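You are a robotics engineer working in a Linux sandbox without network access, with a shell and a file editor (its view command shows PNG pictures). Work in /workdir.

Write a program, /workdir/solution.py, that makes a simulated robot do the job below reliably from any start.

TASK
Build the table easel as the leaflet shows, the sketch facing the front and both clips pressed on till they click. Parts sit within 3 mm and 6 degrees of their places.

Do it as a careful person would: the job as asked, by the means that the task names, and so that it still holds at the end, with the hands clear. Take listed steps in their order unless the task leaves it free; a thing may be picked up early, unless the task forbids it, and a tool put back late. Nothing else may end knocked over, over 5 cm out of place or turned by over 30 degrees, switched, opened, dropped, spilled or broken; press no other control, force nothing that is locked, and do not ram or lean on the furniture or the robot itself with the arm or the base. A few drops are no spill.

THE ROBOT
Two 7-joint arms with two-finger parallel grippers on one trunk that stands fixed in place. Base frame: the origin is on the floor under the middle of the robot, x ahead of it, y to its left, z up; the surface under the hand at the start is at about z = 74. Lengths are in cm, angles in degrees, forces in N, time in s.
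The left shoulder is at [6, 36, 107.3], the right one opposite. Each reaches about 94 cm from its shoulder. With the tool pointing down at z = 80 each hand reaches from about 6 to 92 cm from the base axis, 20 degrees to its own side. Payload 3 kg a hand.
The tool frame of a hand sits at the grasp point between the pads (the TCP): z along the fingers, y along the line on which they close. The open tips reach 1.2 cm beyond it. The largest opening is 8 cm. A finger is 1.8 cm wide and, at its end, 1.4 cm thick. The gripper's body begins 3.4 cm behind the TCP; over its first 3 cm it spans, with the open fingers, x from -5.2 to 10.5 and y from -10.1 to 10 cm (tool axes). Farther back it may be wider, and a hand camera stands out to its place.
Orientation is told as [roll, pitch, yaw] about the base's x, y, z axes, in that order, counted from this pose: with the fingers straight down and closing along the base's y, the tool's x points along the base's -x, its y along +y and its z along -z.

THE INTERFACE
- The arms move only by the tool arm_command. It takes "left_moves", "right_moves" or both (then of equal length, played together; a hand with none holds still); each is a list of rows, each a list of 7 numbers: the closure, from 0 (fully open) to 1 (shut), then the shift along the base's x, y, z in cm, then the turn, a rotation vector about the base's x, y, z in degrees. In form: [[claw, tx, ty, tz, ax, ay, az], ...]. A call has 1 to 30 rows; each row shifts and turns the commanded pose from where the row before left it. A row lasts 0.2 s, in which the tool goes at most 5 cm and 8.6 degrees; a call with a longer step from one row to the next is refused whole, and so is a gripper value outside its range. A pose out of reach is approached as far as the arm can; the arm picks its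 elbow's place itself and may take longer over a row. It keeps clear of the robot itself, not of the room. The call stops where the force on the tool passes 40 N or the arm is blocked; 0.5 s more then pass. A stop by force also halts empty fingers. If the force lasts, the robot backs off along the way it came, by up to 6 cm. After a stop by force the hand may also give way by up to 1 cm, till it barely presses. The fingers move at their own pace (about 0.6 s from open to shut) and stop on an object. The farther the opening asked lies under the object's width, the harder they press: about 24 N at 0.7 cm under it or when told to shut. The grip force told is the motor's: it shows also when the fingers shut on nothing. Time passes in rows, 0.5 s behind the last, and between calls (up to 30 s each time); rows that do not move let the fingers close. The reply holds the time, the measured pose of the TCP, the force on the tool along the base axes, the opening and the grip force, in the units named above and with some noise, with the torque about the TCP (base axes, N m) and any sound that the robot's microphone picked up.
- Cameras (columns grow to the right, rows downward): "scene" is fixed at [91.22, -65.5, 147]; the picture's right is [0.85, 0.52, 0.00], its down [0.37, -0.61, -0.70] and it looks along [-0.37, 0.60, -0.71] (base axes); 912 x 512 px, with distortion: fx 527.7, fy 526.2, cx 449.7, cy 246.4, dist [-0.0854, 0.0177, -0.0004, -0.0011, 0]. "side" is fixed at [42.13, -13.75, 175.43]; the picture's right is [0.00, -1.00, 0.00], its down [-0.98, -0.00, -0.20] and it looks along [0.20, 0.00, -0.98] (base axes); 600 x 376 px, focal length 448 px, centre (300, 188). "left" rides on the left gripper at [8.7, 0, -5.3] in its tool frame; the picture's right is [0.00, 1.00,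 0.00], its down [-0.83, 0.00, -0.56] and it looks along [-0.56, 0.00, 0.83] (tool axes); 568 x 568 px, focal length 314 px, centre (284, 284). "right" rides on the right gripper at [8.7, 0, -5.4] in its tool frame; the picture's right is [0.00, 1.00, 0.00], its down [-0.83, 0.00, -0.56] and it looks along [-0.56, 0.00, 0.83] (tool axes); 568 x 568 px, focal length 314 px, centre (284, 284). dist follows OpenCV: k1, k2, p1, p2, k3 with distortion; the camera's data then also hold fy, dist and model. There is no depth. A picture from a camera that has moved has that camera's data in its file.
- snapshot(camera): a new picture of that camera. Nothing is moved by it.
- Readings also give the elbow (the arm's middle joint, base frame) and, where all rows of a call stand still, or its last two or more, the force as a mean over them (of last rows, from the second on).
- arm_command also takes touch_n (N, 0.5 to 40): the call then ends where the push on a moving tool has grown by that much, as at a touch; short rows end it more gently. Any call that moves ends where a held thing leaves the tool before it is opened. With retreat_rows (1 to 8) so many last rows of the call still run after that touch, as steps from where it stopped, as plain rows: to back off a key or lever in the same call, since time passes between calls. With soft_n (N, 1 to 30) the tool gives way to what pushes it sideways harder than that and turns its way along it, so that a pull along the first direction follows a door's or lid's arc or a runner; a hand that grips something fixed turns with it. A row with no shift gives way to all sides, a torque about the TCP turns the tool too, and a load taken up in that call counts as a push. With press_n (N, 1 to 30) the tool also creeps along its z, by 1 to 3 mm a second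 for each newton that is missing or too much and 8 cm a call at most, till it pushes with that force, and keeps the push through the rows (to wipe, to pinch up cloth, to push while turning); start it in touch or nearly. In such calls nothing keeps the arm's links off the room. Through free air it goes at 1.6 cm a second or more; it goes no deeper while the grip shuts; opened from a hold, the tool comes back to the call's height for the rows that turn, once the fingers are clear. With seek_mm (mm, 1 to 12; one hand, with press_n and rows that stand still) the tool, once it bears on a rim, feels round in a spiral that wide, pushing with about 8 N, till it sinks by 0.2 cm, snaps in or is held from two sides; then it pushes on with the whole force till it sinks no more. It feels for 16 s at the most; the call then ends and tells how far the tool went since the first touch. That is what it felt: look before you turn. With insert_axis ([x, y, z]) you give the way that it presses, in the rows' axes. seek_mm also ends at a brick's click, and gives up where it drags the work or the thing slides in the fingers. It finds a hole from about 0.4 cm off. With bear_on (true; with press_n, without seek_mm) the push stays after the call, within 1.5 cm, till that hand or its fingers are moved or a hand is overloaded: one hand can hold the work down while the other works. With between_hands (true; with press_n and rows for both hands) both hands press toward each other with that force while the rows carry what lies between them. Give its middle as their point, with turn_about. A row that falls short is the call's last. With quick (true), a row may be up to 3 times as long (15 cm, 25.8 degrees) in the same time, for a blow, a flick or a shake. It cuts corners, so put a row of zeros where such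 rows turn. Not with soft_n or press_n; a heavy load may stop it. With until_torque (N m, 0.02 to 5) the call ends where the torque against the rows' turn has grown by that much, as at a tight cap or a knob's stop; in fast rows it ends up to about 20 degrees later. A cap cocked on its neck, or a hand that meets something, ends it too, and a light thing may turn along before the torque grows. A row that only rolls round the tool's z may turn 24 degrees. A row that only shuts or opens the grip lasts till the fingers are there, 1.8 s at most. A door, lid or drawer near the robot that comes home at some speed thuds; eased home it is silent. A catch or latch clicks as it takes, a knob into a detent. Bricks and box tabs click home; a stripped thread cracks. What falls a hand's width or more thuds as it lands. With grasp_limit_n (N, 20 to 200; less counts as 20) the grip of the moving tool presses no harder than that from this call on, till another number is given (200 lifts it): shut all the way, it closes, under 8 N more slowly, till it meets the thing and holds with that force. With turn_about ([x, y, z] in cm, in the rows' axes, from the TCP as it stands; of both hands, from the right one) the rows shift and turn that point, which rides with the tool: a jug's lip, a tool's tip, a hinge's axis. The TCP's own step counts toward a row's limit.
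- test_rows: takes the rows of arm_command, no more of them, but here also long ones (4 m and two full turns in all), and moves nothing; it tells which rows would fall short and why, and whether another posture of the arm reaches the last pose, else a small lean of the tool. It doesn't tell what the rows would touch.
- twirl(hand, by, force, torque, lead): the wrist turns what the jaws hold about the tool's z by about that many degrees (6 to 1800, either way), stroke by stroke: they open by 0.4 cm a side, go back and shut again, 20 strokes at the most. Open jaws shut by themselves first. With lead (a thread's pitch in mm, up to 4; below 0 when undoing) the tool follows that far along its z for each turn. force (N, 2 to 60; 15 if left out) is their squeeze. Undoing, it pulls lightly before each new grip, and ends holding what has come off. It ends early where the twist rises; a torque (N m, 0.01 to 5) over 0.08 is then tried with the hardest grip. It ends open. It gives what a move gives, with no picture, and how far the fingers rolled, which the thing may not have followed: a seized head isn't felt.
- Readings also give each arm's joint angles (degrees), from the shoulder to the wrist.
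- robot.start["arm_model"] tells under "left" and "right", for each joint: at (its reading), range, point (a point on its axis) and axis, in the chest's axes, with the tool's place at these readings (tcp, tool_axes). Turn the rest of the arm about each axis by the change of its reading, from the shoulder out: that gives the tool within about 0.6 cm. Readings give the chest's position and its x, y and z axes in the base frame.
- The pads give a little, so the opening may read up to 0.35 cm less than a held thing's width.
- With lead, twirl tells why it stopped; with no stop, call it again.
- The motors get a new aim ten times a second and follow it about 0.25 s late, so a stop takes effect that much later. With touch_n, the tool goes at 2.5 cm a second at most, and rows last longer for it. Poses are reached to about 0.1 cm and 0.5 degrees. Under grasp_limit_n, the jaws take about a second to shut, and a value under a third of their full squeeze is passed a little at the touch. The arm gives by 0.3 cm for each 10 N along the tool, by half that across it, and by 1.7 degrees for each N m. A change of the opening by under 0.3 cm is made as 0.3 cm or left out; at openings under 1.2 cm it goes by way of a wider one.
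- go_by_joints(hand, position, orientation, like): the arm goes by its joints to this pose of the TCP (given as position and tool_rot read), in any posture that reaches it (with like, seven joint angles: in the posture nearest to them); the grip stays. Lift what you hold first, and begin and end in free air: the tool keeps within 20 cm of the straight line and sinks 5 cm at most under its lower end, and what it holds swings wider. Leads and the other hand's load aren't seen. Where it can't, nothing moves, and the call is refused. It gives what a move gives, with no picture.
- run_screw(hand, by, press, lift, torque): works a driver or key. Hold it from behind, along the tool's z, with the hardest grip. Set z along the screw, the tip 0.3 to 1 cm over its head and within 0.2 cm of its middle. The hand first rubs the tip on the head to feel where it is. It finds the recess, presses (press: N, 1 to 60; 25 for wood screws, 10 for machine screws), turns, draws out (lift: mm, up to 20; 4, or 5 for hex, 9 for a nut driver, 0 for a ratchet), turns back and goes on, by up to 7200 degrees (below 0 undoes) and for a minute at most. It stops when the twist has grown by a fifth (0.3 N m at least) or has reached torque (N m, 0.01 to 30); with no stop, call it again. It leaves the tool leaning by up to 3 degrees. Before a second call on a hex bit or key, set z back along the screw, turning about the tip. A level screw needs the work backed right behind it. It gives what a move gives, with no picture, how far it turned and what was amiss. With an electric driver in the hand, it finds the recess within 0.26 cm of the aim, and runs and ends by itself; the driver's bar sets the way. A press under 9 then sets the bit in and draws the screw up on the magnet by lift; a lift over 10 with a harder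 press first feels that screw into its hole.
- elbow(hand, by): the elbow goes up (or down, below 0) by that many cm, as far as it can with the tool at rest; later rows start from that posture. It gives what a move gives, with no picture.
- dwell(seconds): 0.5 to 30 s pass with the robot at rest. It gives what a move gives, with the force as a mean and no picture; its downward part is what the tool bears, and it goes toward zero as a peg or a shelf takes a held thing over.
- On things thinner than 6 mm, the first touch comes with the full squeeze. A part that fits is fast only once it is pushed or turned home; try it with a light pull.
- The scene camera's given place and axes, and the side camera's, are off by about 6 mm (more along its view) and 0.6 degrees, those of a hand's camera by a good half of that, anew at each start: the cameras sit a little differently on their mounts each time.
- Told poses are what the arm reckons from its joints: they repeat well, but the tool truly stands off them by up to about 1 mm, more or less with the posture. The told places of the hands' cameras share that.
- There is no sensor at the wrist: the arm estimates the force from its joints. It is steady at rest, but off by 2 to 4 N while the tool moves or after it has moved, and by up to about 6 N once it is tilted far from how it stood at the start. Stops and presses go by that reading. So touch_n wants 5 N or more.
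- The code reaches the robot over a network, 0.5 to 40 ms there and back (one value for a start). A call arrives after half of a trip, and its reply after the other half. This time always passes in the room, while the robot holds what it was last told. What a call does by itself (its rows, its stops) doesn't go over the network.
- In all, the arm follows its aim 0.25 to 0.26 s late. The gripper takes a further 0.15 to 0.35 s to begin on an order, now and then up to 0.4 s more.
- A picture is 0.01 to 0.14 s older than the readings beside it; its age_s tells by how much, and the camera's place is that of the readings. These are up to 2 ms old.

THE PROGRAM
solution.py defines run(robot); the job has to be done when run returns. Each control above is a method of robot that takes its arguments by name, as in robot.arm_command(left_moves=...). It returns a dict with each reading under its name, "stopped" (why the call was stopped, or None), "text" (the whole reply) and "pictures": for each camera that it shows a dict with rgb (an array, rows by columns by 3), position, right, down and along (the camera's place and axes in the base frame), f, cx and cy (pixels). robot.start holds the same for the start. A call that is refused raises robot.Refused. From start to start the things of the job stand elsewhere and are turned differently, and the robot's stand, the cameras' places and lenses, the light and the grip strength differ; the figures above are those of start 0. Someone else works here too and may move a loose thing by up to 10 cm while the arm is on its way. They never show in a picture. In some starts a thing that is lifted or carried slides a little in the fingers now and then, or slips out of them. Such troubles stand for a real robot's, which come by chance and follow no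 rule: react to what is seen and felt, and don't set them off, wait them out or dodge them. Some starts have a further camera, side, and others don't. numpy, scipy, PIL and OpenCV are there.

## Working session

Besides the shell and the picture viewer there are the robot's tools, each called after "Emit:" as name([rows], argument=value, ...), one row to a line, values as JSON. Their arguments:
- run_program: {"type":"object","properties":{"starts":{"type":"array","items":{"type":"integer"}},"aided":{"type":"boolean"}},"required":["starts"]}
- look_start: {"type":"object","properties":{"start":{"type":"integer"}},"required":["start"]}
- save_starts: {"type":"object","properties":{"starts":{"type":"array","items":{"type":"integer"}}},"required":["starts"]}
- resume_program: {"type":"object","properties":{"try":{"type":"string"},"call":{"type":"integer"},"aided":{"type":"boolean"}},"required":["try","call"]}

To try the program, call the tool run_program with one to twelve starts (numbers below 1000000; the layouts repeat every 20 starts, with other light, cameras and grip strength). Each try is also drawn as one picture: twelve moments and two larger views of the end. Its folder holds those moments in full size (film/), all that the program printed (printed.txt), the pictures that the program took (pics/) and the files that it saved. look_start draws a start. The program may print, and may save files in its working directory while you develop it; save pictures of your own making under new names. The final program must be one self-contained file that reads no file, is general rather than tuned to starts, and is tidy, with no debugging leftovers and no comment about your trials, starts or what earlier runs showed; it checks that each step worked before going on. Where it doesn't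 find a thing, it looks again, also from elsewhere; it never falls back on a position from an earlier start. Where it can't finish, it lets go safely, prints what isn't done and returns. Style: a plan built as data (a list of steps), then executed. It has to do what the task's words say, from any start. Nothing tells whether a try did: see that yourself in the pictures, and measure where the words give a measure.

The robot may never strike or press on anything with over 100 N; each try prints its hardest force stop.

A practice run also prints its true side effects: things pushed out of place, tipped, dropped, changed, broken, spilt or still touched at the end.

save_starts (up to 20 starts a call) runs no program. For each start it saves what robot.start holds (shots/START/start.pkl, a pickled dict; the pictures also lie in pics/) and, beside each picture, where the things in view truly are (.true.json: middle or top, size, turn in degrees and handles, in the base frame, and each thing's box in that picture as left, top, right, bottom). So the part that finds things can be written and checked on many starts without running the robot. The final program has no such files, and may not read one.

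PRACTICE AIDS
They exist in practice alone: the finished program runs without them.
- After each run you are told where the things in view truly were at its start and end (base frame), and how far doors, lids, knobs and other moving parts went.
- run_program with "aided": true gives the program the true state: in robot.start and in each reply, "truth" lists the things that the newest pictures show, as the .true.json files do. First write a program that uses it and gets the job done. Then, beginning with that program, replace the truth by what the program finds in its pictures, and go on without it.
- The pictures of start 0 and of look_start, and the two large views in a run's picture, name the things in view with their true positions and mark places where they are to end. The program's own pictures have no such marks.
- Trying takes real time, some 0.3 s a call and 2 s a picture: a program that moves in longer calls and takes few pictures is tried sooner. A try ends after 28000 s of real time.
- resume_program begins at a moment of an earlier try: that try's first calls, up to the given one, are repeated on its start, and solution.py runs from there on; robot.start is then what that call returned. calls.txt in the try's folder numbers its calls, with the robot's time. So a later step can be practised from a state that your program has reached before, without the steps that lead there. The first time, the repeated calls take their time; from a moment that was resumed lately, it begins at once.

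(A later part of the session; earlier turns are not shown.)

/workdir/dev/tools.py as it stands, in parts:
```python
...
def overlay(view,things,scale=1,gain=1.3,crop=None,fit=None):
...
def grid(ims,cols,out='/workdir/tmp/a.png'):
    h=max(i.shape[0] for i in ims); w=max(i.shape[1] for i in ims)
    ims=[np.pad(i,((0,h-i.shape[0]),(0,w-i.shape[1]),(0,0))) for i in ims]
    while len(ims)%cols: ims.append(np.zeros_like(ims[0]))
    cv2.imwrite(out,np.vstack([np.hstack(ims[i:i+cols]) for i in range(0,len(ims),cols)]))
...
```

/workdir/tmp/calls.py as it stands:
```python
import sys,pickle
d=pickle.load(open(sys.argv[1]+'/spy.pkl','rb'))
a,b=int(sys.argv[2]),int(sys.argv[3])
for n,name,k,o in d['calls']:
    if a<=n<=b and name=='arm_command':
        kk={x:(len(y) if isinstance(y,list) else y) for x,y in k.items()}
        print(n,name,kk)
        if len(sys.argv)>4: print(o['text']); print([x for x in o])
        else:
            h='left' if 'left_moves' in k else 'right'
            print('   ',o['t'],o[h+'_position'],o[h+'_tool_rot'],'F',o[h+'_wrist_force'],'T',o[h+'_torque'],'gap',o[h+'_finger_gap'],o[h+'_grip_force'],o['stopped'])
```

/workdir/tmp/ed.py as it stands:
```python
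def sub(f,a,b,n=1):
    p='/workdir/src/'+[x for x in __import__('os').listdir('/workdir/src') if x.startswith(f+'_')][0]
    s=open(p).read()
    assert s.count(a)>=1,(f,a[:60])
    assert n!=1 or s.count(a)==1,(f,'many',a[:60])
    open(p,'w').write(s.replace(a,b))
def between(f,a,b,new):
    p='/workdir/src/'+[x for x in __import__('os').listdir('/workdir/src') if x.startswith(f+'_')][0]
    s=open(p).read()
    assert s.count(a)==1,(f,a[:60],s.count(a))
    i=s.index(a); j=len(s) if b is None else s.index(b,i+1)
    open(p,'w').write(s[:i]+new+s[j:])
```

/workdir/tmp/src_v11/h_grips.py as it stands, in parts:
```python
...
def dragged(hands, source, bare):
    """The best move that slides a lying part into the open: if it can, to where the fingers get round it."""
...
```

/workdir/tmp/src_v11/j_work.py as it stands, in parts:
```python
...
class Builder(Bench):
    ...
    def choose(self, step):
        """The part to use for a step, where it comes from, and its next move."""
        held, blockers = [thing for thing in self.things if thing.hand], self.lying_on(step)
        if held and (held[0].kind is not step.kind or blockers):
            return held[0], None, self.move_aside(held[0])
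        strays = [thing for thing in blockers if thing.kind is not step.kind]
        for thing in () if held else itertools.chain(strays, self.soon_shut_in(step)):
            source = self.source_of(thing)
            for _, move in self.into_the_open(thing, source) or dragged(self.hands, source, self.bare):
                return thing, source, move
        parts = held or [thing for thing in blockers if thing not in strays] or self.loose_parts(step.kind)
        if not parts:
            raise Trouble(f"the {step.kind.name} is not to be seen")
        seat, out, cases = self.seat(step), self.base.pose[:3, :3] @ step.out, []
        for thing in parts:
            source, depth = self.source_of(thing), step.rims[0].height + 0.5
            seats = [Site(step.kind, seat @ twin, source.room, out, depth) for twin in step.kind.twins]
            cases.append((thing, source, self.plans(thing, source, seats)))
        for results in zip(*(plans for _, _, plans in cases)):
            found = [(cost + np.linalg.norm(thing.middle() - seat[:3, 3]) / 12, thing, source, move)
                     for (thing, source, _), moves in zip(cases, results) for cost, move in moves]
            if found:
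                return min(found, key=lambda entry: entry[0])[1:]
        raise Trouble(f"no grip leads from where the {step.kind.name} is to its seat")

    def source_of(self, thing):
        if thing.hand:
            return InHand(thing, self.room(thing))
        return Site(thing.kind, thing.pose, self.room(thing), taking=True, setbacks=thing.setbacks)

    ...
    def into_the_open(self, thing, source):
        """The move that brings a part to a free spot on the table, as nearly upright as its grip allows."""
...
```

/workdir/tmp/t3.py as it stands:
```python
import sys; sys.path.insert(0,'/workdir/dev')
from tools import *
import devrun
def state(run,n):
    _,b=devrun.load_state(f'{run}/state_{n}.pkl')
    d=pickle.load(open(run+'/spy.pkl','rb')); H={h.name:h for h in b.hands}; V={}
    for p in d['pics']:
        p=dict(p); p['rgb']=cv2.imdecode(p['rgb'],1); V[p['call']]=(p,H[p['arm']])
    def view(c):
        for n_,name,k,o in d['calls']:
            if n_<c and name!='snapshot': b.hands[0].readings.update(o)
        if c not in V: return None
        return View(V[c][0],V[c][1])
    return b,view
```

View /workdir/tmp/a.png

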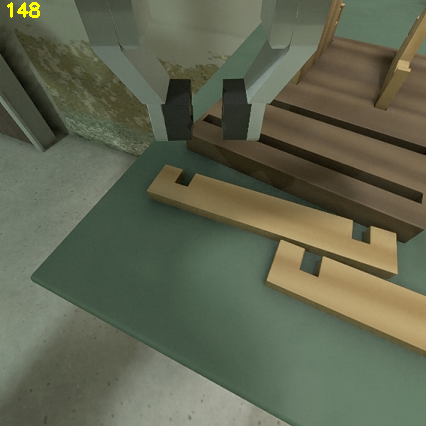

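```bash
cd /workdir; cat > tmp/e.py <<'E'
import sys; sys.path.insert(0,'/workdir/tmp')
from ed import *
sub('j','''            source = self.source_of(thing)
            for _, move in self.into_the_open(thing, source) or dragged(self.hands, source, self.bare):
''','''            source = self.source_of(thing)
            found = self.into_the_open(thing, source)
            for _, move in found or (dragged(self.hands, source, self.bare) if thing in strays else ()):
''')
E
python3 tmp/e.py; awk '$1>=440' runs/049_start116/log.txt | grep -v "seeking" | cut -c1-150; python3 tmp/calls.py runs/049_start116 444 454 | cut -c1-150;  awk '$1>=305 && $1<=362' runs/049_start130/log.txt | grep -v "seeking" | cut -c1-150; awk '$1>=480 && $1<=535' runs/049_start123/log.txt | grep -v "seeking\|measure" | cut -c1-100
```

```text
441 547s home 0 [-0.05] [[0.01 0.03]] [-2.7 -3.9 5.2] 0
443 547s measure si 0.86/112.0 si 0.95/161.5 ra 0.99/208.0 ra 0.99/176.0 le 0.82/170.5 bo 0.97/107.0 cl 1.00/7.0 cl 1.00/45.0 ba 0.49/375.0 [0.04 0.05
443 547s measure si 0.85/108.0 si 0.94/163.0 ra 0.98/203.0 ra 0.99/171.0 le 0.82/170.5 bo 0.98/106.0 cl 1.00/7.0 cl 1.00/45.0 ba 0.51/381.0 cu 0.63/18
443 547s at [-0.03] [[0 0.05]] 0
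448 552s measure si 0.88/122.0 si 0.93/231.5 ra 0.97/239.5 ra 0.96/184.0 le 0.89/170.5 bo 1.00/117.0 cl 0.71/7.0 cl 0.98/45.0 ba 0.63/423.0 [0.03 0.04
448 552s released 0.94 [0 0.05 0 -0.02 0.14 0]
450 558s PRINT Looking again, because there is no clear way for the right hand.
450 558s TROUBLE there is no clear way for the right hand
454 566s PRINT The easel is built.
454 566s TRUE les [-0.01 0.01 0] ris [-0.02 -0.07 0] lor [-0.02 -0.04 0] tor [-0.01 -0.07 0] lel [0 -0.09 -0.05] bob [0 -0.16 -0.04] lec [0.05 -0.03 -
454 566s real 938.58
444 arm_command {'right_moves': 1}
    549.4 [65.41, 4.26, 79.39] [0.0, -22.2, 130.2] F [-1.1, -2.3, 1.2] T [0.41, -0.29, -0.14] gap 4.56 0.1 None
445 arm_command {'right_moves': 4}
    550.8 [65.99, 3.55, 81.5] [0.0, -22.2, 130.2] F [-2.9, -2.1, -1.3] T [0.49, -0.43, -0.26] gap 4.56 0.0 None
446 arm_command {'right_moves': 3}
    551.9 [66.81, 2.58, 84.81] [0.0, -22.2, 130.2] F [0.1, -0.1, 0.2] T [0.23, -0.21, 0.03] gap 4.56 0.0 None
450 arm_command {'left_moves': 27}
    558.3 [35.99, 55.97, 113.02] [-0.1, -0.1, 0.2] F [0.2, -1.1, -1.2] T [0.17, 0.02, -0.05] gap 7.95 0.1 None
451 arm_command {'left_moves': 2}
    560.7 [35.98, 55.97, 113.02] [-0.1, -0.1, 0.1] F [0.1, -0.9, -1.3] T [0.16, 0.0, -0.04] gap 7.95 0.0 None
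452 arm_command {'right_moves': 2}
    561.6 [66.81, 2.55, 84.78] [0.0, -22.2, 130.2] F [-0.7, -1.9, -0.7] T [0.31, -0.18, -0.18] gap 4.56 0.0 None
454 arm_command {'left_moves': 11}
    565.9 [43.97, 26.93, 113.99] [0.0, 0.0, 0.2] F [0.8, -0.1, -0.4] T [0.0, 0.13, -0.04] gap 7.95 0.0 None
307 408s measure si 0.95/135.5 si 0.92/102.0 ra 0.90/134.5 ra 0.78/133.0 le 0.88/439.0 ba 0.76/329.5 [-0.08 0.09 0.07]
307 408s measure si 0.90/133.0 si 0.93/104.0 ra 0.91/134.0 ra 0.80/132.0 le 0.88/440.0 ba 0.73/297.5 bo 0.86/658.5 [0.08 -0.01 0.05]
307 408s at [1.49] [[-0.06 -0.37]] -0.02
307 408s rim 0.7 0 [0 0]
310 413s down -0.35 False [0.4] [[0.06 -0.17]] [0.5 -0.7 -0.2]
312 413s measure si 0.95/138.0 si 0.92/77.0 ra 0.96/136.5 ra 0.81/113.5 le 0.95/449.0 ba 0.77/317.0 [-0.1 0.07 0.09]
312 413s measure si 0.92/139.0 si 0.94/78.0 ra 0.96/137.5 ra 0.80/112.0 le 0.95/449.0 ba 0.77/310.0 bo 0.89/609.5 [-0.01 0.02 0.02]
312 413s at [0.38] [[0.08 -0.18]] -0.01
314 416s home 0 [-0.03] [[-0.05 0.03]] [-0.3 0.7 3.6] 0
316 416s measure si 0.93/137.5 si 0.93/74.0 ra 0.92/136.0 ra 0.86/110.0 le 0.92/508.0 ba 0.77/304.0 [-0.07 0.31 -0.22]
316 416s refit board 0.65 (0.78 549) [0.19 -0.03 -0.15] [0.24 0.07 0.24]
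316 416s measure si 0.94/137.5 si 0.89/75.0 ra 0.97/132.0 ra 0.86/108.5 le 0.92/448.5 ba 0.77/304.0 bo 0.79/546.5 [-0.04 0.03 0.05]
316 416s at [0.15] [[-0.38 -0.06]] -0.02
321 422s measure si 0.76/123.0 si 0.80/114.5 ra 0.99/113.0 ra 0.89/172.0 le 0.68/566.0 ba 0.75/336.0 [0.13 0.01 -0.03]
321 422s refit board 0.47 (0.93 627.5) [-0.01 0.08 -0.47] [-0.44 0.25 -0.08]
321 422s released 0.93 [-0.36 0.01 -0.35 0.76 0.43 -0.09]
321 422s PRINT Looking again, because the part is not in its seat.
321 422s TROUBLE the part is not in its seat
361 483s reconsider board 0.79 0.79
361 483s measure si 0.93/493.5 si 0.93/337.5 ra 0.96/645.0 ra 0.96/450.0 le 0.92/1742.5 ba 0.89/2068.0 [0 0 0.05]
361 483s   seated left side [-0.04 0.04 -0.01 -0.05 0.06 0.05]
361 483s   seated right side [-0.01 -0.05 0 -0.16 -0.11 0.05]
361 483s   seated low rail [-0.01 -0.02 -0.02 0.18 -0.11 -0.24]
361 483s   seated top rail [-0.01 -0.02 -0.01 -0.17 -0.11 -0.43]
361 483s   seated ledge [-0.07 -0.02 -0.03 0.22 -0.09 -0.05]
361 483s   seated board [-0.36 0.07 -0.27 -0.18 0.34 -0.35]
361 483s ==== right clip
361 483s way right clip put in right [0 0 2] 1.3 20.2 [46.88 11.93 92.08] None
481 650s down -0.35 False [1.13] [[-0.04 -0.01]] [1.5 2.9 -0.8]
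483 650s at [1.07] [[-0.07 0.01]] 0
483 650s rim 0.5 0 [0 0]
486 654s down -0.35 True [0.58] [[0.07 -0.01]] [3.1 1.4 -0.7]
488 654s at [0.64] [[0.12 0.01]] 0
488 654s rim 0.5 0 [0 0]
491 656s at [0.98] [[-0.03 -0.03]] 0
494 661s down -0.35 True [0.59] [[0.05 -0.03]] [2 1.7 1.2]
496 661s at [0.64] [[0.1 -0.02]] 0
496 661s rim 0.5 0 [0.1 0]
499 662s at [0.96] [[0.05 -0.04]] 0
502 667s down -0.35 True [0.62] [[0.14 -0.04]] [1.4 2.9 1.6]
504 667s at [0.65] [[0.14 -0.04]] 0
504 667s rim 0.5 0 [-0.1 0]
507 669s at [0.94] [[-0.14 -0.03]] 0
510 673s down -0.35 True [0.54] [[-0.14 -0.01]] [3.2 1.8 0.9]
512 673s at [0.56] [[-0.12 0.03]] 0
512 673s rim 0.5 0 [0.1 0]
515 675s at [0.99] [[0.13 -0.04]] 0
518 680s down -0.35 True [0.6] [[0.14 0.02]] [2.7 1.8 1.9]
520 680s at [0.64] [[0.18 0.02]] 0
520 680s rim 0.5 0 [-0.1 0]
523 681s at [0.96] [[-0.13 -0.03]] 0
526 686s down -0.35 False [0.21] [[-0.05 -0.02]] [2.1 2.6 1.1]
528 686s at [0.25] [[-0.04 -0.06]] 0
530 689s home 0 [0.18] [[-0.01 -0.01]] [3.3 2.3 7.5] 0
531 692s heard snap
531 692s pressed 18 True [0.06] [[0.04 -0.04]] [6.2 1.9 17.2]
534 693s at [0.12] [[0 0.01]] 0
534 693s centre 0.04 0.12
```

```bash
cd /workdir; grep -h "TRUE\|seated board\|centre" runs/049_start130/log.txt | cut -c1-260; awk '$1>=361 && $1<=410' runs/049_start130/log.txt | grep -v "seeking\|seated\|relocate" | cut -c1-150 | awk 'NR>3' | head -24; cat > tmp/q6.py <<'E'
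import sys; sys.path.insert(0,'/workdir/tmp')
from t3 import *
b,view=state('runs/049_start130',361)
t=b.seated['board']
V=[v for v in map(view,(320,321,322)) if v]
ims=[overlay(v,[t],1.15) for v in V]
grid(ims,2)
E
python3 tmp/q6.py
```

```text
361 483s   seated board [-0.36 0.07 -0.27 -0.18 0.34 -0.35]
401 536s centre -0.11 0.03
404 538s centre -0.02 0.11
450 596s centre 0.17 0.15
453 598s centre 0.09 0.07
456 600s centre 0.06 0.02
459 601s centre 0.02 -0.07
527 700s   seated board [0.02 -0.28 -0.06 -0.95 0.07 0.04]
531 708s TRUE les [-0.04 -0.09 0.01] ris [-0.04 -0.1 0] lor [-0.02 -0.1 0.01] tor [-0.06 -0.11 0] lel [-0.15 -0.13 -0.05] bob [-0.05 -0.16 -0.04] lec [-0.04 -0.02 -0.03] ric [-0.02 -0.03 -0.04] cuc [-0.04 -0.02 -0.01]
361 483s way right clip put in right [0 0 2] 1.3 20.2 [46.88 11.93 92.08] None
371 503s gripped 1.25 44.8 [0.2 -0.6 -0.3]
376 508s measure si 0.91/70.0 si 0.91/61.0 ra 1.00/114.0 ra 0.99/177.0 le 0.89/238.0 bo 0.92/320.0 ba 0.87/216.0
376 508s measure si 0.91/72.0 si 0.94/60.0 ra 1.00/114.0 ra 0.99/177.0 le 0.80/178.0 bo 0.83/265.0 ba 0.91/219.0 cl 0.94/71.5
376 508s at [6.38] [[-0.11 -1.05]] 0
379 516s watcher [3.15 -26.88 1.13] 27.59
381 516s measure si 0.95/100.0 si 0.83/75.0 ra 1.00/114.0 ra 0.96/179.0 le 0.84/420.5 bo 0.84/580.0 ba 0.86/429.5 [-0.04 0.09 -0.01]
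381 516s measure si 0.95/101.0 si 0.83/75.0 ra 1.00/114.0 ra 0.96/180.0 le 0.85/413.0 bo 0.84/590.5 ba 0.85/432.5 cl 0.91/115.0 [-0.07 0.08 -0.02]
381 516s at [6.44] [[-0.19 -1.05]] 0
385 520s measure si 0.93/110.0 si 0.81/83.5 ra 1.00/126.0 ra 0.94/177.5 le 0.77/454.5 bo 0.83/549.0 ba 0.82/422.5 [-0.07 0.08 0.03]
385 520s measure si 0.94/108.0 si 0.80/84.5 ra 1.00/126.0 ra 0.93/176.5 le 0.81/501.0 bo 0.97/588.5 ba 0.82/420.5 cl 0.96/128.0 [0.04 -0.03 0.1]
385 520s at [2.46] [[0 -0.02]] 0
385 520s rim 1.48 0 [0 0]
388 525s down -0.35 False [1.1] [[-0.02 0.04]] [-0.4 -0.9 1.2]
390 525s measure si 0.94/91.5 si 0.76/82.5 ra 1.00/191.0 ra 0.92/167.5 le 0.91/522.5 bo 0.92/646.0 ba 0.85/413.5 [0 0.07 0.03]
390 525s measure si 0.94/91.5 si 0.75/80.5 ra 1.00/191.0 ra 0.92/167.5 le 0.88/527.5 bo 0.91/645.0 ba 0.85/412.5 cl 0.89/99.5 [0 -0.01 0.03]
390 525s at [1.13] [[-0.01 0.04]] 0
390 525s rim 0.5 0 [0 0]
393 529s down -0.35 False [0.21] [[0.03 -0.03]] [0.1 -2.5 1.7]
395 529s measure si 0.90/82.5 si 0.71/89.5 ra 1.00/192.0 ra 0.89/163.0 le 0.84/545.5 bo 0.77/628.0 ba 0.84/412.5 [0.04 0.07 0.04]
395 529s measure si 0.89/81.5 si 0.71/89.5 ra 1.00/191.0 ra 0.89/163.0 le 0.86/525.5 bo 0.96/573.5 ba 0.84/411.5 cl 0.88/88.0 [-0.01 0.01 -0.01]
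395 529s at [0.23] [[0 -0.03]] 0
397 532s home 0 [0.15] [[0.05 -0.06]] [-2.8 -3 8.1] 0
398 535s heard snap
```

View /workdir/tmp/a.png

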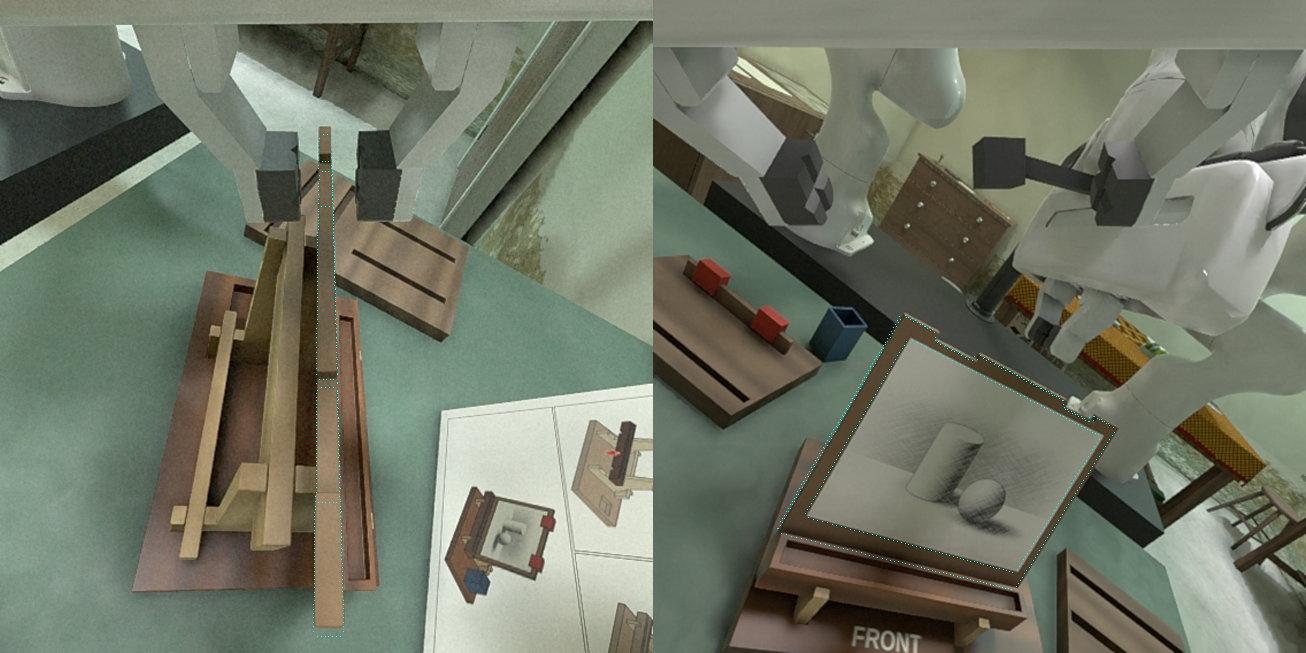

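```bash
cd /workdir && ls src dev tmp | head -150 && wc -l src/*.py
```

```text
dev:
__pycache__
ba.py
basic.py
build.sh
devrun.py
dims.py
easel.py
exp1.py
exp2.py
exp3.py
exp4.py
final.py
rect.py
scen.py
sheet.py
spy.py
stub.sh
tools.py

src:
a_geometry.py
b_parts.py
c_view.py
d_fit.py
e_find.py
f_arm.py
g_room.py
h_grips.py
i_bench.py
j_work.py
k_plan.py

tmp:
a.png
b.png
ba.pkl
back.pkl
brief.sh
cal.pkl
cal.py
cal2.pkl
calls.py
col.pkl
col.py
creep.py
d1.py
diag.py
e.py
e1.py
e2.py
e3.py
e4.py
e5.py
e6.py
e7.py
e8.py
ed.py
edit1.py
edit10.py
edit11.py
edit12.py
edit13.py
edit14.py
edit2.py
edit3.py
edit4.py
edit9.py
fallback_027.py
fallback_029.py
fallback_046.py
final_049.py
final_try.py
found.pkl
m.py
mc.py
mc1.txt
mc2.txt
mont.py
o1.txt
o2.txt
ortho.py
ov.py
overview.py
pics.py
plot.py
q1.py
q2.py
q3.py
q4.py
q5.py
q6.py
replay.py
seqs.pkl
side0.png
side1.png
src_v1
src_v10
src_v11
src_v2
src_v3
src_v4
src_v5
src_v6
src_v7
src_v8
src_v9
t1.py
t10.py
t11.py
t12.py
t13.py
t14.py
t15.py
t2.py
t3.py
t4.py
t5.py
t6.py
t7.py
t8.py
t9.py
u1.py
u2.py
u3.py
v1.py
v2.py
v3.py
v4.py
v5.py
v6.py
v7.py
v8.py
w1.py
w2.py
w3.py
w4.py
w5.py
x1.py
x2.py
x3.py
x4.py
x5.py
y1.py
y2.py
y3.py
z1.py
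z2.py
z3.py
z4.py
   191 src/a_geometry.py
    63 src/b_parts.py
   133 src/c_view.py
   285 src/d_fit.py
   232 src/e_find.py
   185 src/f_arm.py
   130 src/g_room.py
   409 src/h_grips.py
   338 src/i_bench.py
   482 src/j_work.py
    56 src/k_plan.py
  2504 total
```

```bash
cd /workdir && cat src/i_bench.py
```

```text
# ---------------------------------------------------------------------------- the bench

KIT = {BASE: 1, RACK: 1, HOLDER: 1, SIDE: 2, BOARD: 1, CLIP: 2, LEDGE: 1, RAIL: 2, CUP: 1}
# Camera places for the left hand, with pitch and yaw; the right hand's are their mirror images.
LOOKOUTS = [((40, 26, 119), 24, 0), ((60, 24, 119), 24, 0), ((62, 16, 115), 10, 0), ((56, 32, 115), 12, -85),
            ((54, 14, 115), 15, 65)]
MORE_LOOKOUTS = [((34, 18, 116), 34, -35), ((64, 20, 115), 18, -22), ((48, 42, 117), 22, -45)]
CONFIRMED, CERTAIN = 0.5, 0.62
ABOUT_TURN = pose(axes=turn(Z, 180))


class Bench:
    """The table, what is known of the things on it, and the two hands that look at them."""

    def __init__(self, robot):
        readings = dict(robot.start)
        self.hands = [Hand(robot, name, readings) for name in ("left", "right")]
        self.hands[0].partner, self.hands[1].partner = reversed(self.hands)
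        self.things, self.seated, self.pressed_on = [], {}, set()
        self.last_places, self.last_built = {}, []
        self.backdrop, self.bounds, self.bare = np.zeros((0, 3)), Bounds(0, np.inf, np.inf), np.zeros((0, 2))

    def all_of(self, kind):
        return [thing for thing in self.things if thing.kind is kind]

    @property
    def base(self):
        if not self.all_of(BASE):
            raise Trouble("the base is not to be seen")
        return self.all_of(BASE)[0]

    def held(self, hand):
        return next((thing for thing in self.things if thing.hand is hand), None)

    # ---- moving about

    def room(self, *without):
        clouds = [apply(t.pose, t.kind.outline) for t in self.things if t not in without]
        return Room(np.vstack([self.backdrop, *clouds]), self.bounds)

    def outlines(self, steps):
        """Points on the parts of these steps as they will stand in the easel, and a little above."""
        return [apply(self.base.pose @ step.seat, step.kind.outline) + lift * Z for step in steps for lift in (0, 1)]

    def with_arm(self, room, hand):
        return room.plus(arm_points(hand.chain, hand.posture, hand.tool, hand.gap))

    def travel(self, hand, goal):
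        thing = self.held(hand)
        room = self.with_arm(self.room(thing), hand.partner)
        gap = hand.gap if thing else max(hand.gap, WIDEST * (1 - hand.closure))
        load = thing and (thing.kind.solid, thing.frame)
        route = next(filter(hand.can_follow, room.routes(hand, goal, gap, load)), None)
        if route is None:
            raise Trouble(f"there is no clear way for the {hand.name} hand")
        hand.move(*route, settle=1)
        if difference(hand.tool, goal)[0] > 1:
            raise Trouble(f"the {hand.name} hand fell short")

    def park(self, hand, insist=True):
        """Takes a hand out to its side, and the other one first if that is in its way."""
        goal = pose((36, 56 * hand.outward, 113), TOOL_DOWN)
        try:
            if difference(hand.tool, goal)[0] > 3:
                self.travel(hand, goal)
        except Trouble:
            if not insist:
                raise
            self.park(hand.partner, insist=False)
            self.travel(hand, goal)

    # ---- looking

    def survey(self):
        """Looks the table over from above, adjusts the cameras and finds everything."""
        for hand in self.hands:
            hand.move(shifted(hand.tool, Z * (113 - hand.tool[2, 3])))
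        views = self.look_round(LOOKOUTS)
        for hand in self.hands:
            hand.table_shade = table_shade([view for view in views if view.hand is hand])
        hints = self.take_stock(views, self.hands)
        if self.missing():
            self.backdrop, self.bounds, self.bare = Chart(views, self.things).backdrop()
            self.search(views, hints, self.hands)
        unknowns = {thing: at_rest(thing, 0.15, 1) for thing in self.things}
        unknowns.update({hand: mount_error(hand, 0.2, 0.2) for hand in self.hands})
        unknowns.update({view: Unknown(np.eye(4), 0.04, 0.05) for view in views})
        Fit(views, unknowns, self.things).refine(((6, 2.5), (4, 1.5), (4, 1.2))).commit()
        self.backdrop, self.bounds, self.bare = Chart(views, self.things).backdrop()
        self.sort_out()

    def review(self, place=None, doubted=None):
        """Looks the table over again, closely at one place, and brings what is known of it up to date."""
        views = self.look_at(place) if place is not None else []
        for hand in self.hands:
            self.park(hand)
        views += self.look_round(LOOKOUTS)
        if doubted in self.things:
            self.reconsider(doubted, views)
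        self.take_stock(views)
        if self.all_of(BASE) and not self.measure_easel(views, roughly=True):
            self.last_built = [(step.kind, step.seat) for step in PLAN if step.name in self.seated]
            self.forget(self.base, *self.seated.values())
            self.take_stock(views)
        safe = self.pinned(views)
        for thing in sorted(self.things, key=lambda thing: list(KIT).index(thing.kind)):
            if thing.hand is None and thing not in safe:
                share, count = self.confirmation(thing, views)
                if share < 0.6 and count > 20:
                    note("doubt", thing.kind.name, share, count)
                    self.reconsider(thing, views)
        self.search(views, self.take_stock(views))
        self.sort_out()
        for step in PLAN:  # dev
            if step.name in self.seated:  # dev
                thing, seat = self.seated[step.name], self.base.pose @ step.seat  # dev
                note("  seated", step.name, to_twist(inverse(seat) @ thing.pose @ nearest_twin(step.kind, thing.pose, seat)) * (1, 1, 1, 57.3, 57.3, 57.3))
        if not any(map(self.held, self.hands)):
            self.bare = Chart(views, self.things).backdrop()[2]

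    def confirmation(self, thing, views):
        return Fit(views, {thing: at_rest(thing, 0.05, 0.5)}, self.things).refine().support()[thing]

    def pinned(self, views):
        """The parts that can't have left the easel, as a part that went on after them is seen in its seat."""
        built = [step for step in PLAN if step.name in self.seated and step.kind is not CUP]
        for last in reversed(built):
            if np.greater(self.confirmation(self.seated[last.name], views), (0.7, 40)).all():
                return [self.seated[step.name] for step in built if step.number < last.number]
        return []

    def reconsider(self, thing, views):
        """Keeps a thing's pose, unless another one explains the pictures clearly better or none does.

        Little can be seen of a part that is built in, so it takes more to believe that it has left its seat.
        """
        present = Fit(views, {thing: at_rest(thing, 0.05, 0.5)}, self.things).refine().quality(thing)
        self.things.remove(thing)
        quality, fit = self.find(thing.kind, views, [thing.pose])
        note("reconsider", thing.kind.name, present, quality)
        margin, least, gone = (0.25, CERTAIN, 0.2) if thing in self.seated.values() else (0.12, CONFIRMED, 0.3)
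        if quality > max(present + margin, least):
            thing.frame = fit.commit().things[0].frame
            note("moved", thing.middle(), thing.pose[2, :3])
        elif present < gone:
            return self.forget(thing)
        self.things.append(thing)

    def forget(self, *things):
        self.last_places.update({thing.kind: thing.middle() for thing in things})
        self.things = [thing for thing in self.things if thing not in things]
        self.seated = {name: thing for name, thing in self.seated.items() if thing not in things}

    def sort_out(self):
        """Works out which parts are in their seats. Of a clip, only its click tells."""
        self.seated = {}
        for step in PLAN if self.all_of(BASE) else ():
            for thing in self.all_of(step.kind):
                there = thing.hand is None and apart(step.kind, thing.pose, self.seat(step)) < 1.5
                if there and (step.name in self.pressed_on if step.press else self.sits(thing, step)):
                    self.seated[step.name] = thing

    def undone(self):
        return [step for step in PLAN if step.name not in {*self.seated, *self.pressed_on}]

    def sits(self, thing, step):
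        """Whether a part is right down in its seat. It may lean there, as the rails will set a side upright."""
        seat = self.seat(step)
        miss = inverse(seat) @ thing.pose @ nearest_twin(step.kind, thing.pose, seat)
        feet = apply(miss, np.outer(step.notches, X)) - np.outer(step.notches, X)
        return (np.abs(feet + 0.15 * Z) < (0.3, 0.5, 0.35)).all() and difference(miss, np.eye(4))[1] < 5.5

    def look_round(self, lookouts):
        views, free = [], [hand for hand in self.hands if not self.held(hand)]
        for (x, y, z), pitch, yaw in lookouts:
            for hand in free:
                hand.move(hand.tool_for_camera((x, y * hand.outward, z), pitch, yaw * hand.outward))
            views += [hand.look() for hand in free]
        return views

    def look_at(self, place):
        """Close pictures of one place, from as many sides as a free hand can get to."""
        views = []
        for hand in sorted(self.hands, key=lambda hand: -hand.outward * place[1]):
            if not self.held(hand) and len(views) < 2:
                self.park(hand.partner)
                for pitch, yaw in ((30, 0), (5, -70), (0, 0), (5, 70)):
                    along = (turn(Z, yaw) @ turn(Y, pitch) @ TOOL_DOWN @ hand.mount[:3, :3])[:, 2]
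                    camera = (*place[:2], TABLE + 2) - 36 * along
                    with contextlib.suppress(Trouble):
                        self.travel(hand, hand.tool_for_camera(camera, pitch, yaw))
                        views.append(hand.look())
                self.park(hand)
        return views

    def missing(self):
        return [kind for kind, count in KIT.items() for _ in range(count - len(self.all_of(kind)))]

    def search(self, views, hints, hands=()):
        """Takes more pictures while something is missing: from elsewhere, and of what looked most like it."""
        for close, enough in ((True, CERTAIN), (False, CERTAIN), (True, CONFIRMED)):
            if self.missing() and (hints or not close):
                for hand in self.hands:
                    self.park(hand)
                views += sum(map(self.look_at, hints[:2]), []) if close else self.look_round(MORE_LOOKOUTS)
                hints = self.take_stock(views, hands, enough)

    def take_stock(self, views, hands=(), enough=CERTAIN):
        """Looks in these pictures for all that is missing; gives the places where something is in doubt.

        A base that is found again brings along what was built on it.
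        """
        hints = []
        for kind in (kind for kind in self.missing() if kind in self.missing()):
            quality, fit = self.find(kind, views, hands=hands if kind is BASE else ())
            if quality > (enough if kind in PINCHES else CONFIRMED):
                self.things += fit.commit().things[:None if kind is BASE else 1]
                note("found", kind.name, quality, self.things[-1].middle(), self.things[-1].pose[2, :3])
            elif fit:
                hints.append(fit.things[0].middle())
        return hints

    def find(self, kind, views, former=(), hands=()):
        """The quality and the fit of the best pose for one more thing of this kind."""
        load = [(rider, seat) for rider, seat in STORED.get(kind, ()) if rider is not RAIL and not self.seated]
        load += self.last_built if kind is BASE else []
        best = 0.0, None
        for guesses, askew in self.guesses(kind, views, former):
            found = recognise(kind, guesses, views, self.things, load, hands, askew)
            best = found if found[0] > best[0] else best
            note("seeking", kind.name, len(guesses), askew, best[0])
            if best[0] > CERTAIN or (best[0] > CONFIRMED and kind not in PINCHES):
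                break
        return best

    def guesses(self, kind, views, former):
        """Lists of poses to try, and whether askew: the part's usual places, the table, on and against things."""
        seats = [stand.pose @ seat for stand in self.things for stored, seat in STORED.get(stand.kind, ())
                 if stored is kind]
        seats += [seat @ ABOUT_TURN for seat in seats if len(kind.twins) == 1]
        seats += [self.base.pose @ step.seat for step in PLAN if step.kind is kind and self.all_of(BASE)]
        seats = [seat for seat in seats if not crowded(Thing(kind, seat), self.all_of(kind), 0.3)]
        yield [*former, *seats], False
        chart, ways = Chart(views, self.things), resting(kind)
        lying = chart.guesses(kind, ways[1:], [TABLE], 6) if kind in PINCHES else []
        yield chart.guesses(kind, ways[:1], [TABLE], 8) + lying, False
        if kind in PINCHES:
            yield [*former, *seats], True
            place = apply(former[0], kind.solid.middle) if former else self.last_places.get(kind)
            yield [] if place is None else chart.tumbled(kind, place, 4), True
            yield chart.guesses(kind, ways, [TABLE + 1.1, TABLE + 2.0], 8), True

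    def relocate(self, thing, view, freedom=at_rest, wary=False):
        """Corrects a part's pose from a close picture; tells whether it is still there."""
        fit = Fit([view], {thing: freedom(thing, 0.5, 3)}, self.things)
        share, count = fit.search(pixels_for(1.5, thing, [view])).refine().support(wary)[thing]
        note("relocate", thing.kind.name, fit.colouring(thing), share, count, fit.twists()[:3], np.degrees(fit.twists()[3:]))
        there = share * count / (count + 4) > (0.55 if wary else 0.42) and fit.colouring(thing) > 0.3
        if there:
            fit.commit()
        return there

    def refit(self, thing, views, slight, *large):
        """Adjusts a part's pose slightly, or by much if that explains the pictures clearly better.

        Gives the share of its edges that the pictures then confirm.
        """
        best = Fit(views, {thing: slight}, self.things).refine()
        share, count = best.support(inner=0.3)[thing]
        for unknown in large:
            fit = Fit(views, {thing: unknown}, self.things).search(36).refine()
            support = fit.support(inner=0.3)[thing]
            if support[0] > share + 0.04 + 2 / (count + 1) and unknown.plausible():
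                note("refit", thing.kind.name, share, support, fit.twists()[:3], np.degrees(fit.twists()[3:]))
                best, (share, count) = fit, support
            if share > 0.82:
                break
        best.commit()
        return share

    def measure_easel(self, views, held=None, roughly=False):
        """Corrects the poses of the base, the parts on it and a part in a hand; tells whether the easel is there.

        All pictures but the first may be a little out, as the two arms don't reckon quite alike.
        """
        base, riders = self.base, dict.fromkeys(self.seated.values(), self.base)
        if roughly:
            Fit(views, {base: at_rest(base, 0.5, 1.6)}, self.things, riders).search(20).commit()
        unknowns = {self.seated[step.name]: in_seat(self.seated[step.name], base.pose @ step.seat)
                    for step in PLAN if step.name in self.seated}
        unknowns.update({view: Unknown(view.hand.mount, 0.08, 0.12) for view in views[1:]})
        unknowns.update({base: at_rest(base, 0.12, 0.4)} | ({held: in_fingers(held, 0.1, 1)} if held else {}))
        fit = Fit(views, unknowns, self.things, riders).refine(((9, 3.5), (5, 2), (4, 1.2)))
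        support = fit.support(wary=False)
        note("measure", *(f"{t.kind.name[:2]} {support[t][0]:.2f}/{support[t][1]}" for t in support),
             *(unknowns[v].twist[:3] for v in views[1:2]))
        shares, counts = np.transpose([support[thing] for thing in support if thing is not held])
        fit.commit()
        return shares @ counts > CONFIRMED * counts.sum()

    def bearings(self, step):
        """The points at which a part touches others in its seat: as planned, and as those parts truly stand."""
        points, planned, actual = apply(self.base.pose @ step.seat, step.kind.outline), [], []
        earlier = itertools.takewhile(lambda other: other is not step, PLAN)
        bearers = [(self.base.pose @ done.seat, self.seated[done.name]) for done in earlier if done.name in self.seated]
        for place, bearer in [(self.base.pose, self.base), *bearers]:
            planned.append(points[bearer.kind.solid.distance(apply(inverse(place), points)) < 0.3])
            stands = bearer.pose @ nearest_twin(bearer.kind, bearer.pose, place)
            actual.append(apply(stands @ inverse(place), planned[-1]))
        return np.vstack(planned), np.vstack(actual)

    def seat(self, step):
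        """Where a part has to go: its place in the plan, moved as the parts that bear it are."""
        planned, actual = self.bearings(step)
        if not len(planned):
            return self.base.pose @ step.seat
        spin = Rotation.align_vectors(actual - actual.mean(0), planned - planned.mean(0))[0].as_matrix()
        return pose(actual.mean(0), spin) @ pose(-planned.mean(0)) @ self.base.pose @ step.seat

    def spots(self, thing, way):
        """Sites on the bare table, the most open ones first, at which a part could be set down this way up."""
        before = itertools.takewhile(lambda step: step.kind is not thing.kind, self.undone())
        room, bare, solid = self.room(thing).plus(*self.outlines(before)), cKDTree(self.bare), thing.kind.solid
        tall = cKDTree(room.points[room.points[:, 2] > TABLE + 3, :2])
        middles = sorted(self.bare[::23], key=lambda at: 0.15 * np.linalg.norm(at - (55, 0))
                         - min(tall.query(at)[0], 18) - 1.5 * min(room.inland(at), 10))
        extent = np.vstack([block(*zip(solid.low - 1.5, solid.high + 1.5)), thing.kind.skin[::9]])
        chosen, spots = [], []
        for middle in middles:
            if len(spots) < 200 and all(np.linalg.norm(middle - other) > 6 for other in chosen):
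                frames = [pose((*middle, TABLE), turn(Z, yaw)) @ way for yaw in np.arange(0, 360, 22.5)]
                frames = [frame for frame in frames if bare.query(apply(frame, extent)[:, :2])[0].max() < CELL
                          and room.clearance(solid, shifted(frame, Z)) > 0.99]
                chosen += [middle] * bool(frames)
                spots += frames
        return [Site(thing.kind, spot, room, depth=0.5) for spot in spots]
```

```bash
cd /workdir && cat src/g_room.py
```

```text
# ---------------------------------------------------------------------------- keeping clear

GRIPPER_POINTS = GRIPPER.outline(1.0)
BALL = 6.5
ROOMY = 1.5


def arm_balls(chain, posture):
    """The middles of balls that cover the wrist and the forearm."""
    (tool,), (points,), (axes,) = chain.forward(posture[None])
    wrist, forearm = points[4], unit(points[3] - points[4])
    spots = [wrist + along * forearm + across * axes[5] for along in (0, 9) for across in (-5, 0, 5)]
    return np.array(spots + [wrist + 18 * forearm, wrist + 27 * forearm, points[3], apply(tool, -20 * Z)])


@functools.cache
def finger_points(gap):
    return fingers(gap).outline(0.4)


def arm_points(chain, posture, tool, gap):
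    """Points over a whole arm, for the other one to keep clear of."""
    ball = BALL * unit(Solid([block((-1, 1), (-1, 1), (-1, 1))]).skin(0.5)[0])
    return np.vstack([apply(tool, GRIPPER_POINTS), apply(tool, finger_points(round(gap, 1))),
                      *(middle + ball for middle in arm_balls(chain, posture))])


class Room:
    """What a hand and its load must keep clear of: the table, the wall and a cloud of points."""

    def __init__(self, points, bounds, grace=0.0):
        self.points, self.bounds, self.grace = points, bounds, grace

    def plus(self, *clouds):
        return Room(np.vstack([self.points, *clouds]), self.bounds, self.grace)

    def eased(self):
        """The same room with narrower margins, so that a plan under way is not given up for a hair's breadth."""
        return Room(self.points, self.bounds, 0.12)

    def inland(self, points):
        """How far points lie within the table's open edges."""
        return np.minimum(points[..., 0] - self.bounds.front, self.bounds.left - points[..., 1])

    def clearance(self, solid, frame, enough=3.0):
        """The distance of a solid at this pose from everything, as far as it is less than enough."""
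        corners = apply(frame, solid.corners)
        near = self.points
        for axis, low, high in zip((2, 1, 0), corners.min(0)[::-1] - enough, corners.max(0)[::-1] + enough):
            near = near[(near[:, axis] > low) & (near[:, axis] < high)]
        return min(corners[:, 2].min() - TABLE + 0.1, self.bounds.wall - 1.5 - corners[:, 0].max(),
                   solid.distance(apply(inverse(frame), near)).min(initial=enough))

    def arm_clearance(self, chain, posture):
        balls = arm_balls(chain, posture)
        near = self.points[self.points[:, 2] > balls[:, 2].min() - BALL - 3]
        nearest = cdist(balls, near).min() if len(near) else np.inf
        return min(nearest, balls[:, 2].min() - TABLE, self.bounds.wall - balls[:, 0].max()) - BALL

    def spare(self, tool, gap, load=None):
        """The clearances of the gripper's body, the fingers and the load: a solid and its pose in the tool."""
        return np.array([self.clearance(GRIPPER, tool), self.clearance(fingers(round(gap, 1)), tool),
                         self.clearance(load[0], tool @ load[1]) if load else 3])

    def way_out(self, tool, legs, gap, load=None):
        """Follows legs, each a direction and a length, and goes on along the last until there is room.

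        Gives the cost of the way's narrowness and the poses at its bends and its end.
        """
        tightest, path = self.spare(tool, gap, load), []
        least = np.array([0.3, 0.12, min(-0.2, tightest[2] - 0.1)]) - self.grace
        for direction, length in legs:
            last = len(path) == len(legs) - 1
            for far in np.arange(0, 24 + 25 * self.grace if last else length, 1.5):
                spare = self.spare(shifted(tool, far * direction), gap, load)
                tightest = np.minimum(tightest, spare)
                if (tightest < least).any():
                    return np.inf, None
                if last and far >= length and spare.min() >= ROOMY:
                    cost = np.maximum((ROOMY, 0.45, -1) - tightest, 0) ** 2 @ (0.6, 6, 0)
                    return cost, path + [shifted(tool, far * direction)]
            tool = shifted(tool, length * direction)
            path.append(tool)
        return np.inf, None

    def routes(self, hand, goal, gap, load=None):
        """Ways to a goal that keep clear. Those that take a load toward the table's edge come last."""
        risky = []
        for route in self.clear_routes(hand, goal, gap, load):
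            inland = self.inland(np.array([hand.tool, *route])[:, :3] @ load[1] @ (*load[0].middle, 1)) if load else [0]
            if min(inland) > min(inland[0], inland[-1], 12) - 1.5:
                yield route
            else:
                risky.append((-min(inland), route))
        yield from (route for _, route in sorted(risky, key=lambda entry: entry[0]))

    def clear_routes(self, hand, goal, gap, load):
        """Tool poses along ways to a goal: low and direct ones first, then some that dodge."""
        chain, start = hand.chain, hand.tool
        (last,), (reached,) = chain.solve([goal], margin=2.0)
        at_ends = [self.spare(end, gap, load) - 0.4 for end in (start, goal)]
        arm_needs = min(0, self.arm_clearance(chain, hand.posture) - 0.4)
        dodges = (0 * Y, 16 * hand.outward * Y, -10 * start[:3, 2], 10 * hand.outward * Y - 10 * X)
        for margin, dodge in itertools.product((2.5, 1.0), dodges) if reached else ():
            for height in (0, *np.arange(min(start[2, 3], goal[2, 3]) + 4, 130, 4)):
                up, over = (shifted(end, Z * max(height - end[2, 3], 0)) for end in (shifted(start, dodge), goal))
                bends = [between(start, up, i / 3) for i in (1, 2, 3)] + [between(goal, over, i / 3) for i in (3, 2, 1)]
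                corners = [hand.posture, *chain.solve(bends, [hand.posture] * 3 + [last] * 3, margin=2.0)[0], last]
                postures = np.vstack([np.linspace(a, b, int(np.abs(b - a).max() / 2) + 2)[1:]
                                      for a, b in zip(corners, corners[1:])])
                tools = chain.forward(postures)[0]
                needed = np.minimum(margin, np.minimum(*(
                    spare + 0.1 * np.linalg.norm(tools[:, :3, 3] - end[:3, 3], axis=1)[:, None]
                    for spare, end in zip(at_ends, (start, goal)))))
                if all((self.spare(tool, gap, load) >= least).all() and self.arm_clearance(chain, posture) > arm_needs
                       for tool, posture, least in zip(tools, postures, needed)):
                    yield thinned([start, *tools[:-1], goal])
                    break


def thinned(path):
    """As few of a path's poses as leave each step within one row."""
    kept = [path[0]]
    for here, after in zip(path[1:], path[2:]):
        far, angle = difference(kept[-1], after)
        if far > 4.2 or angle > 7.8:
            kept.append(here)
    return kept[1:] + [path[-1]]
```

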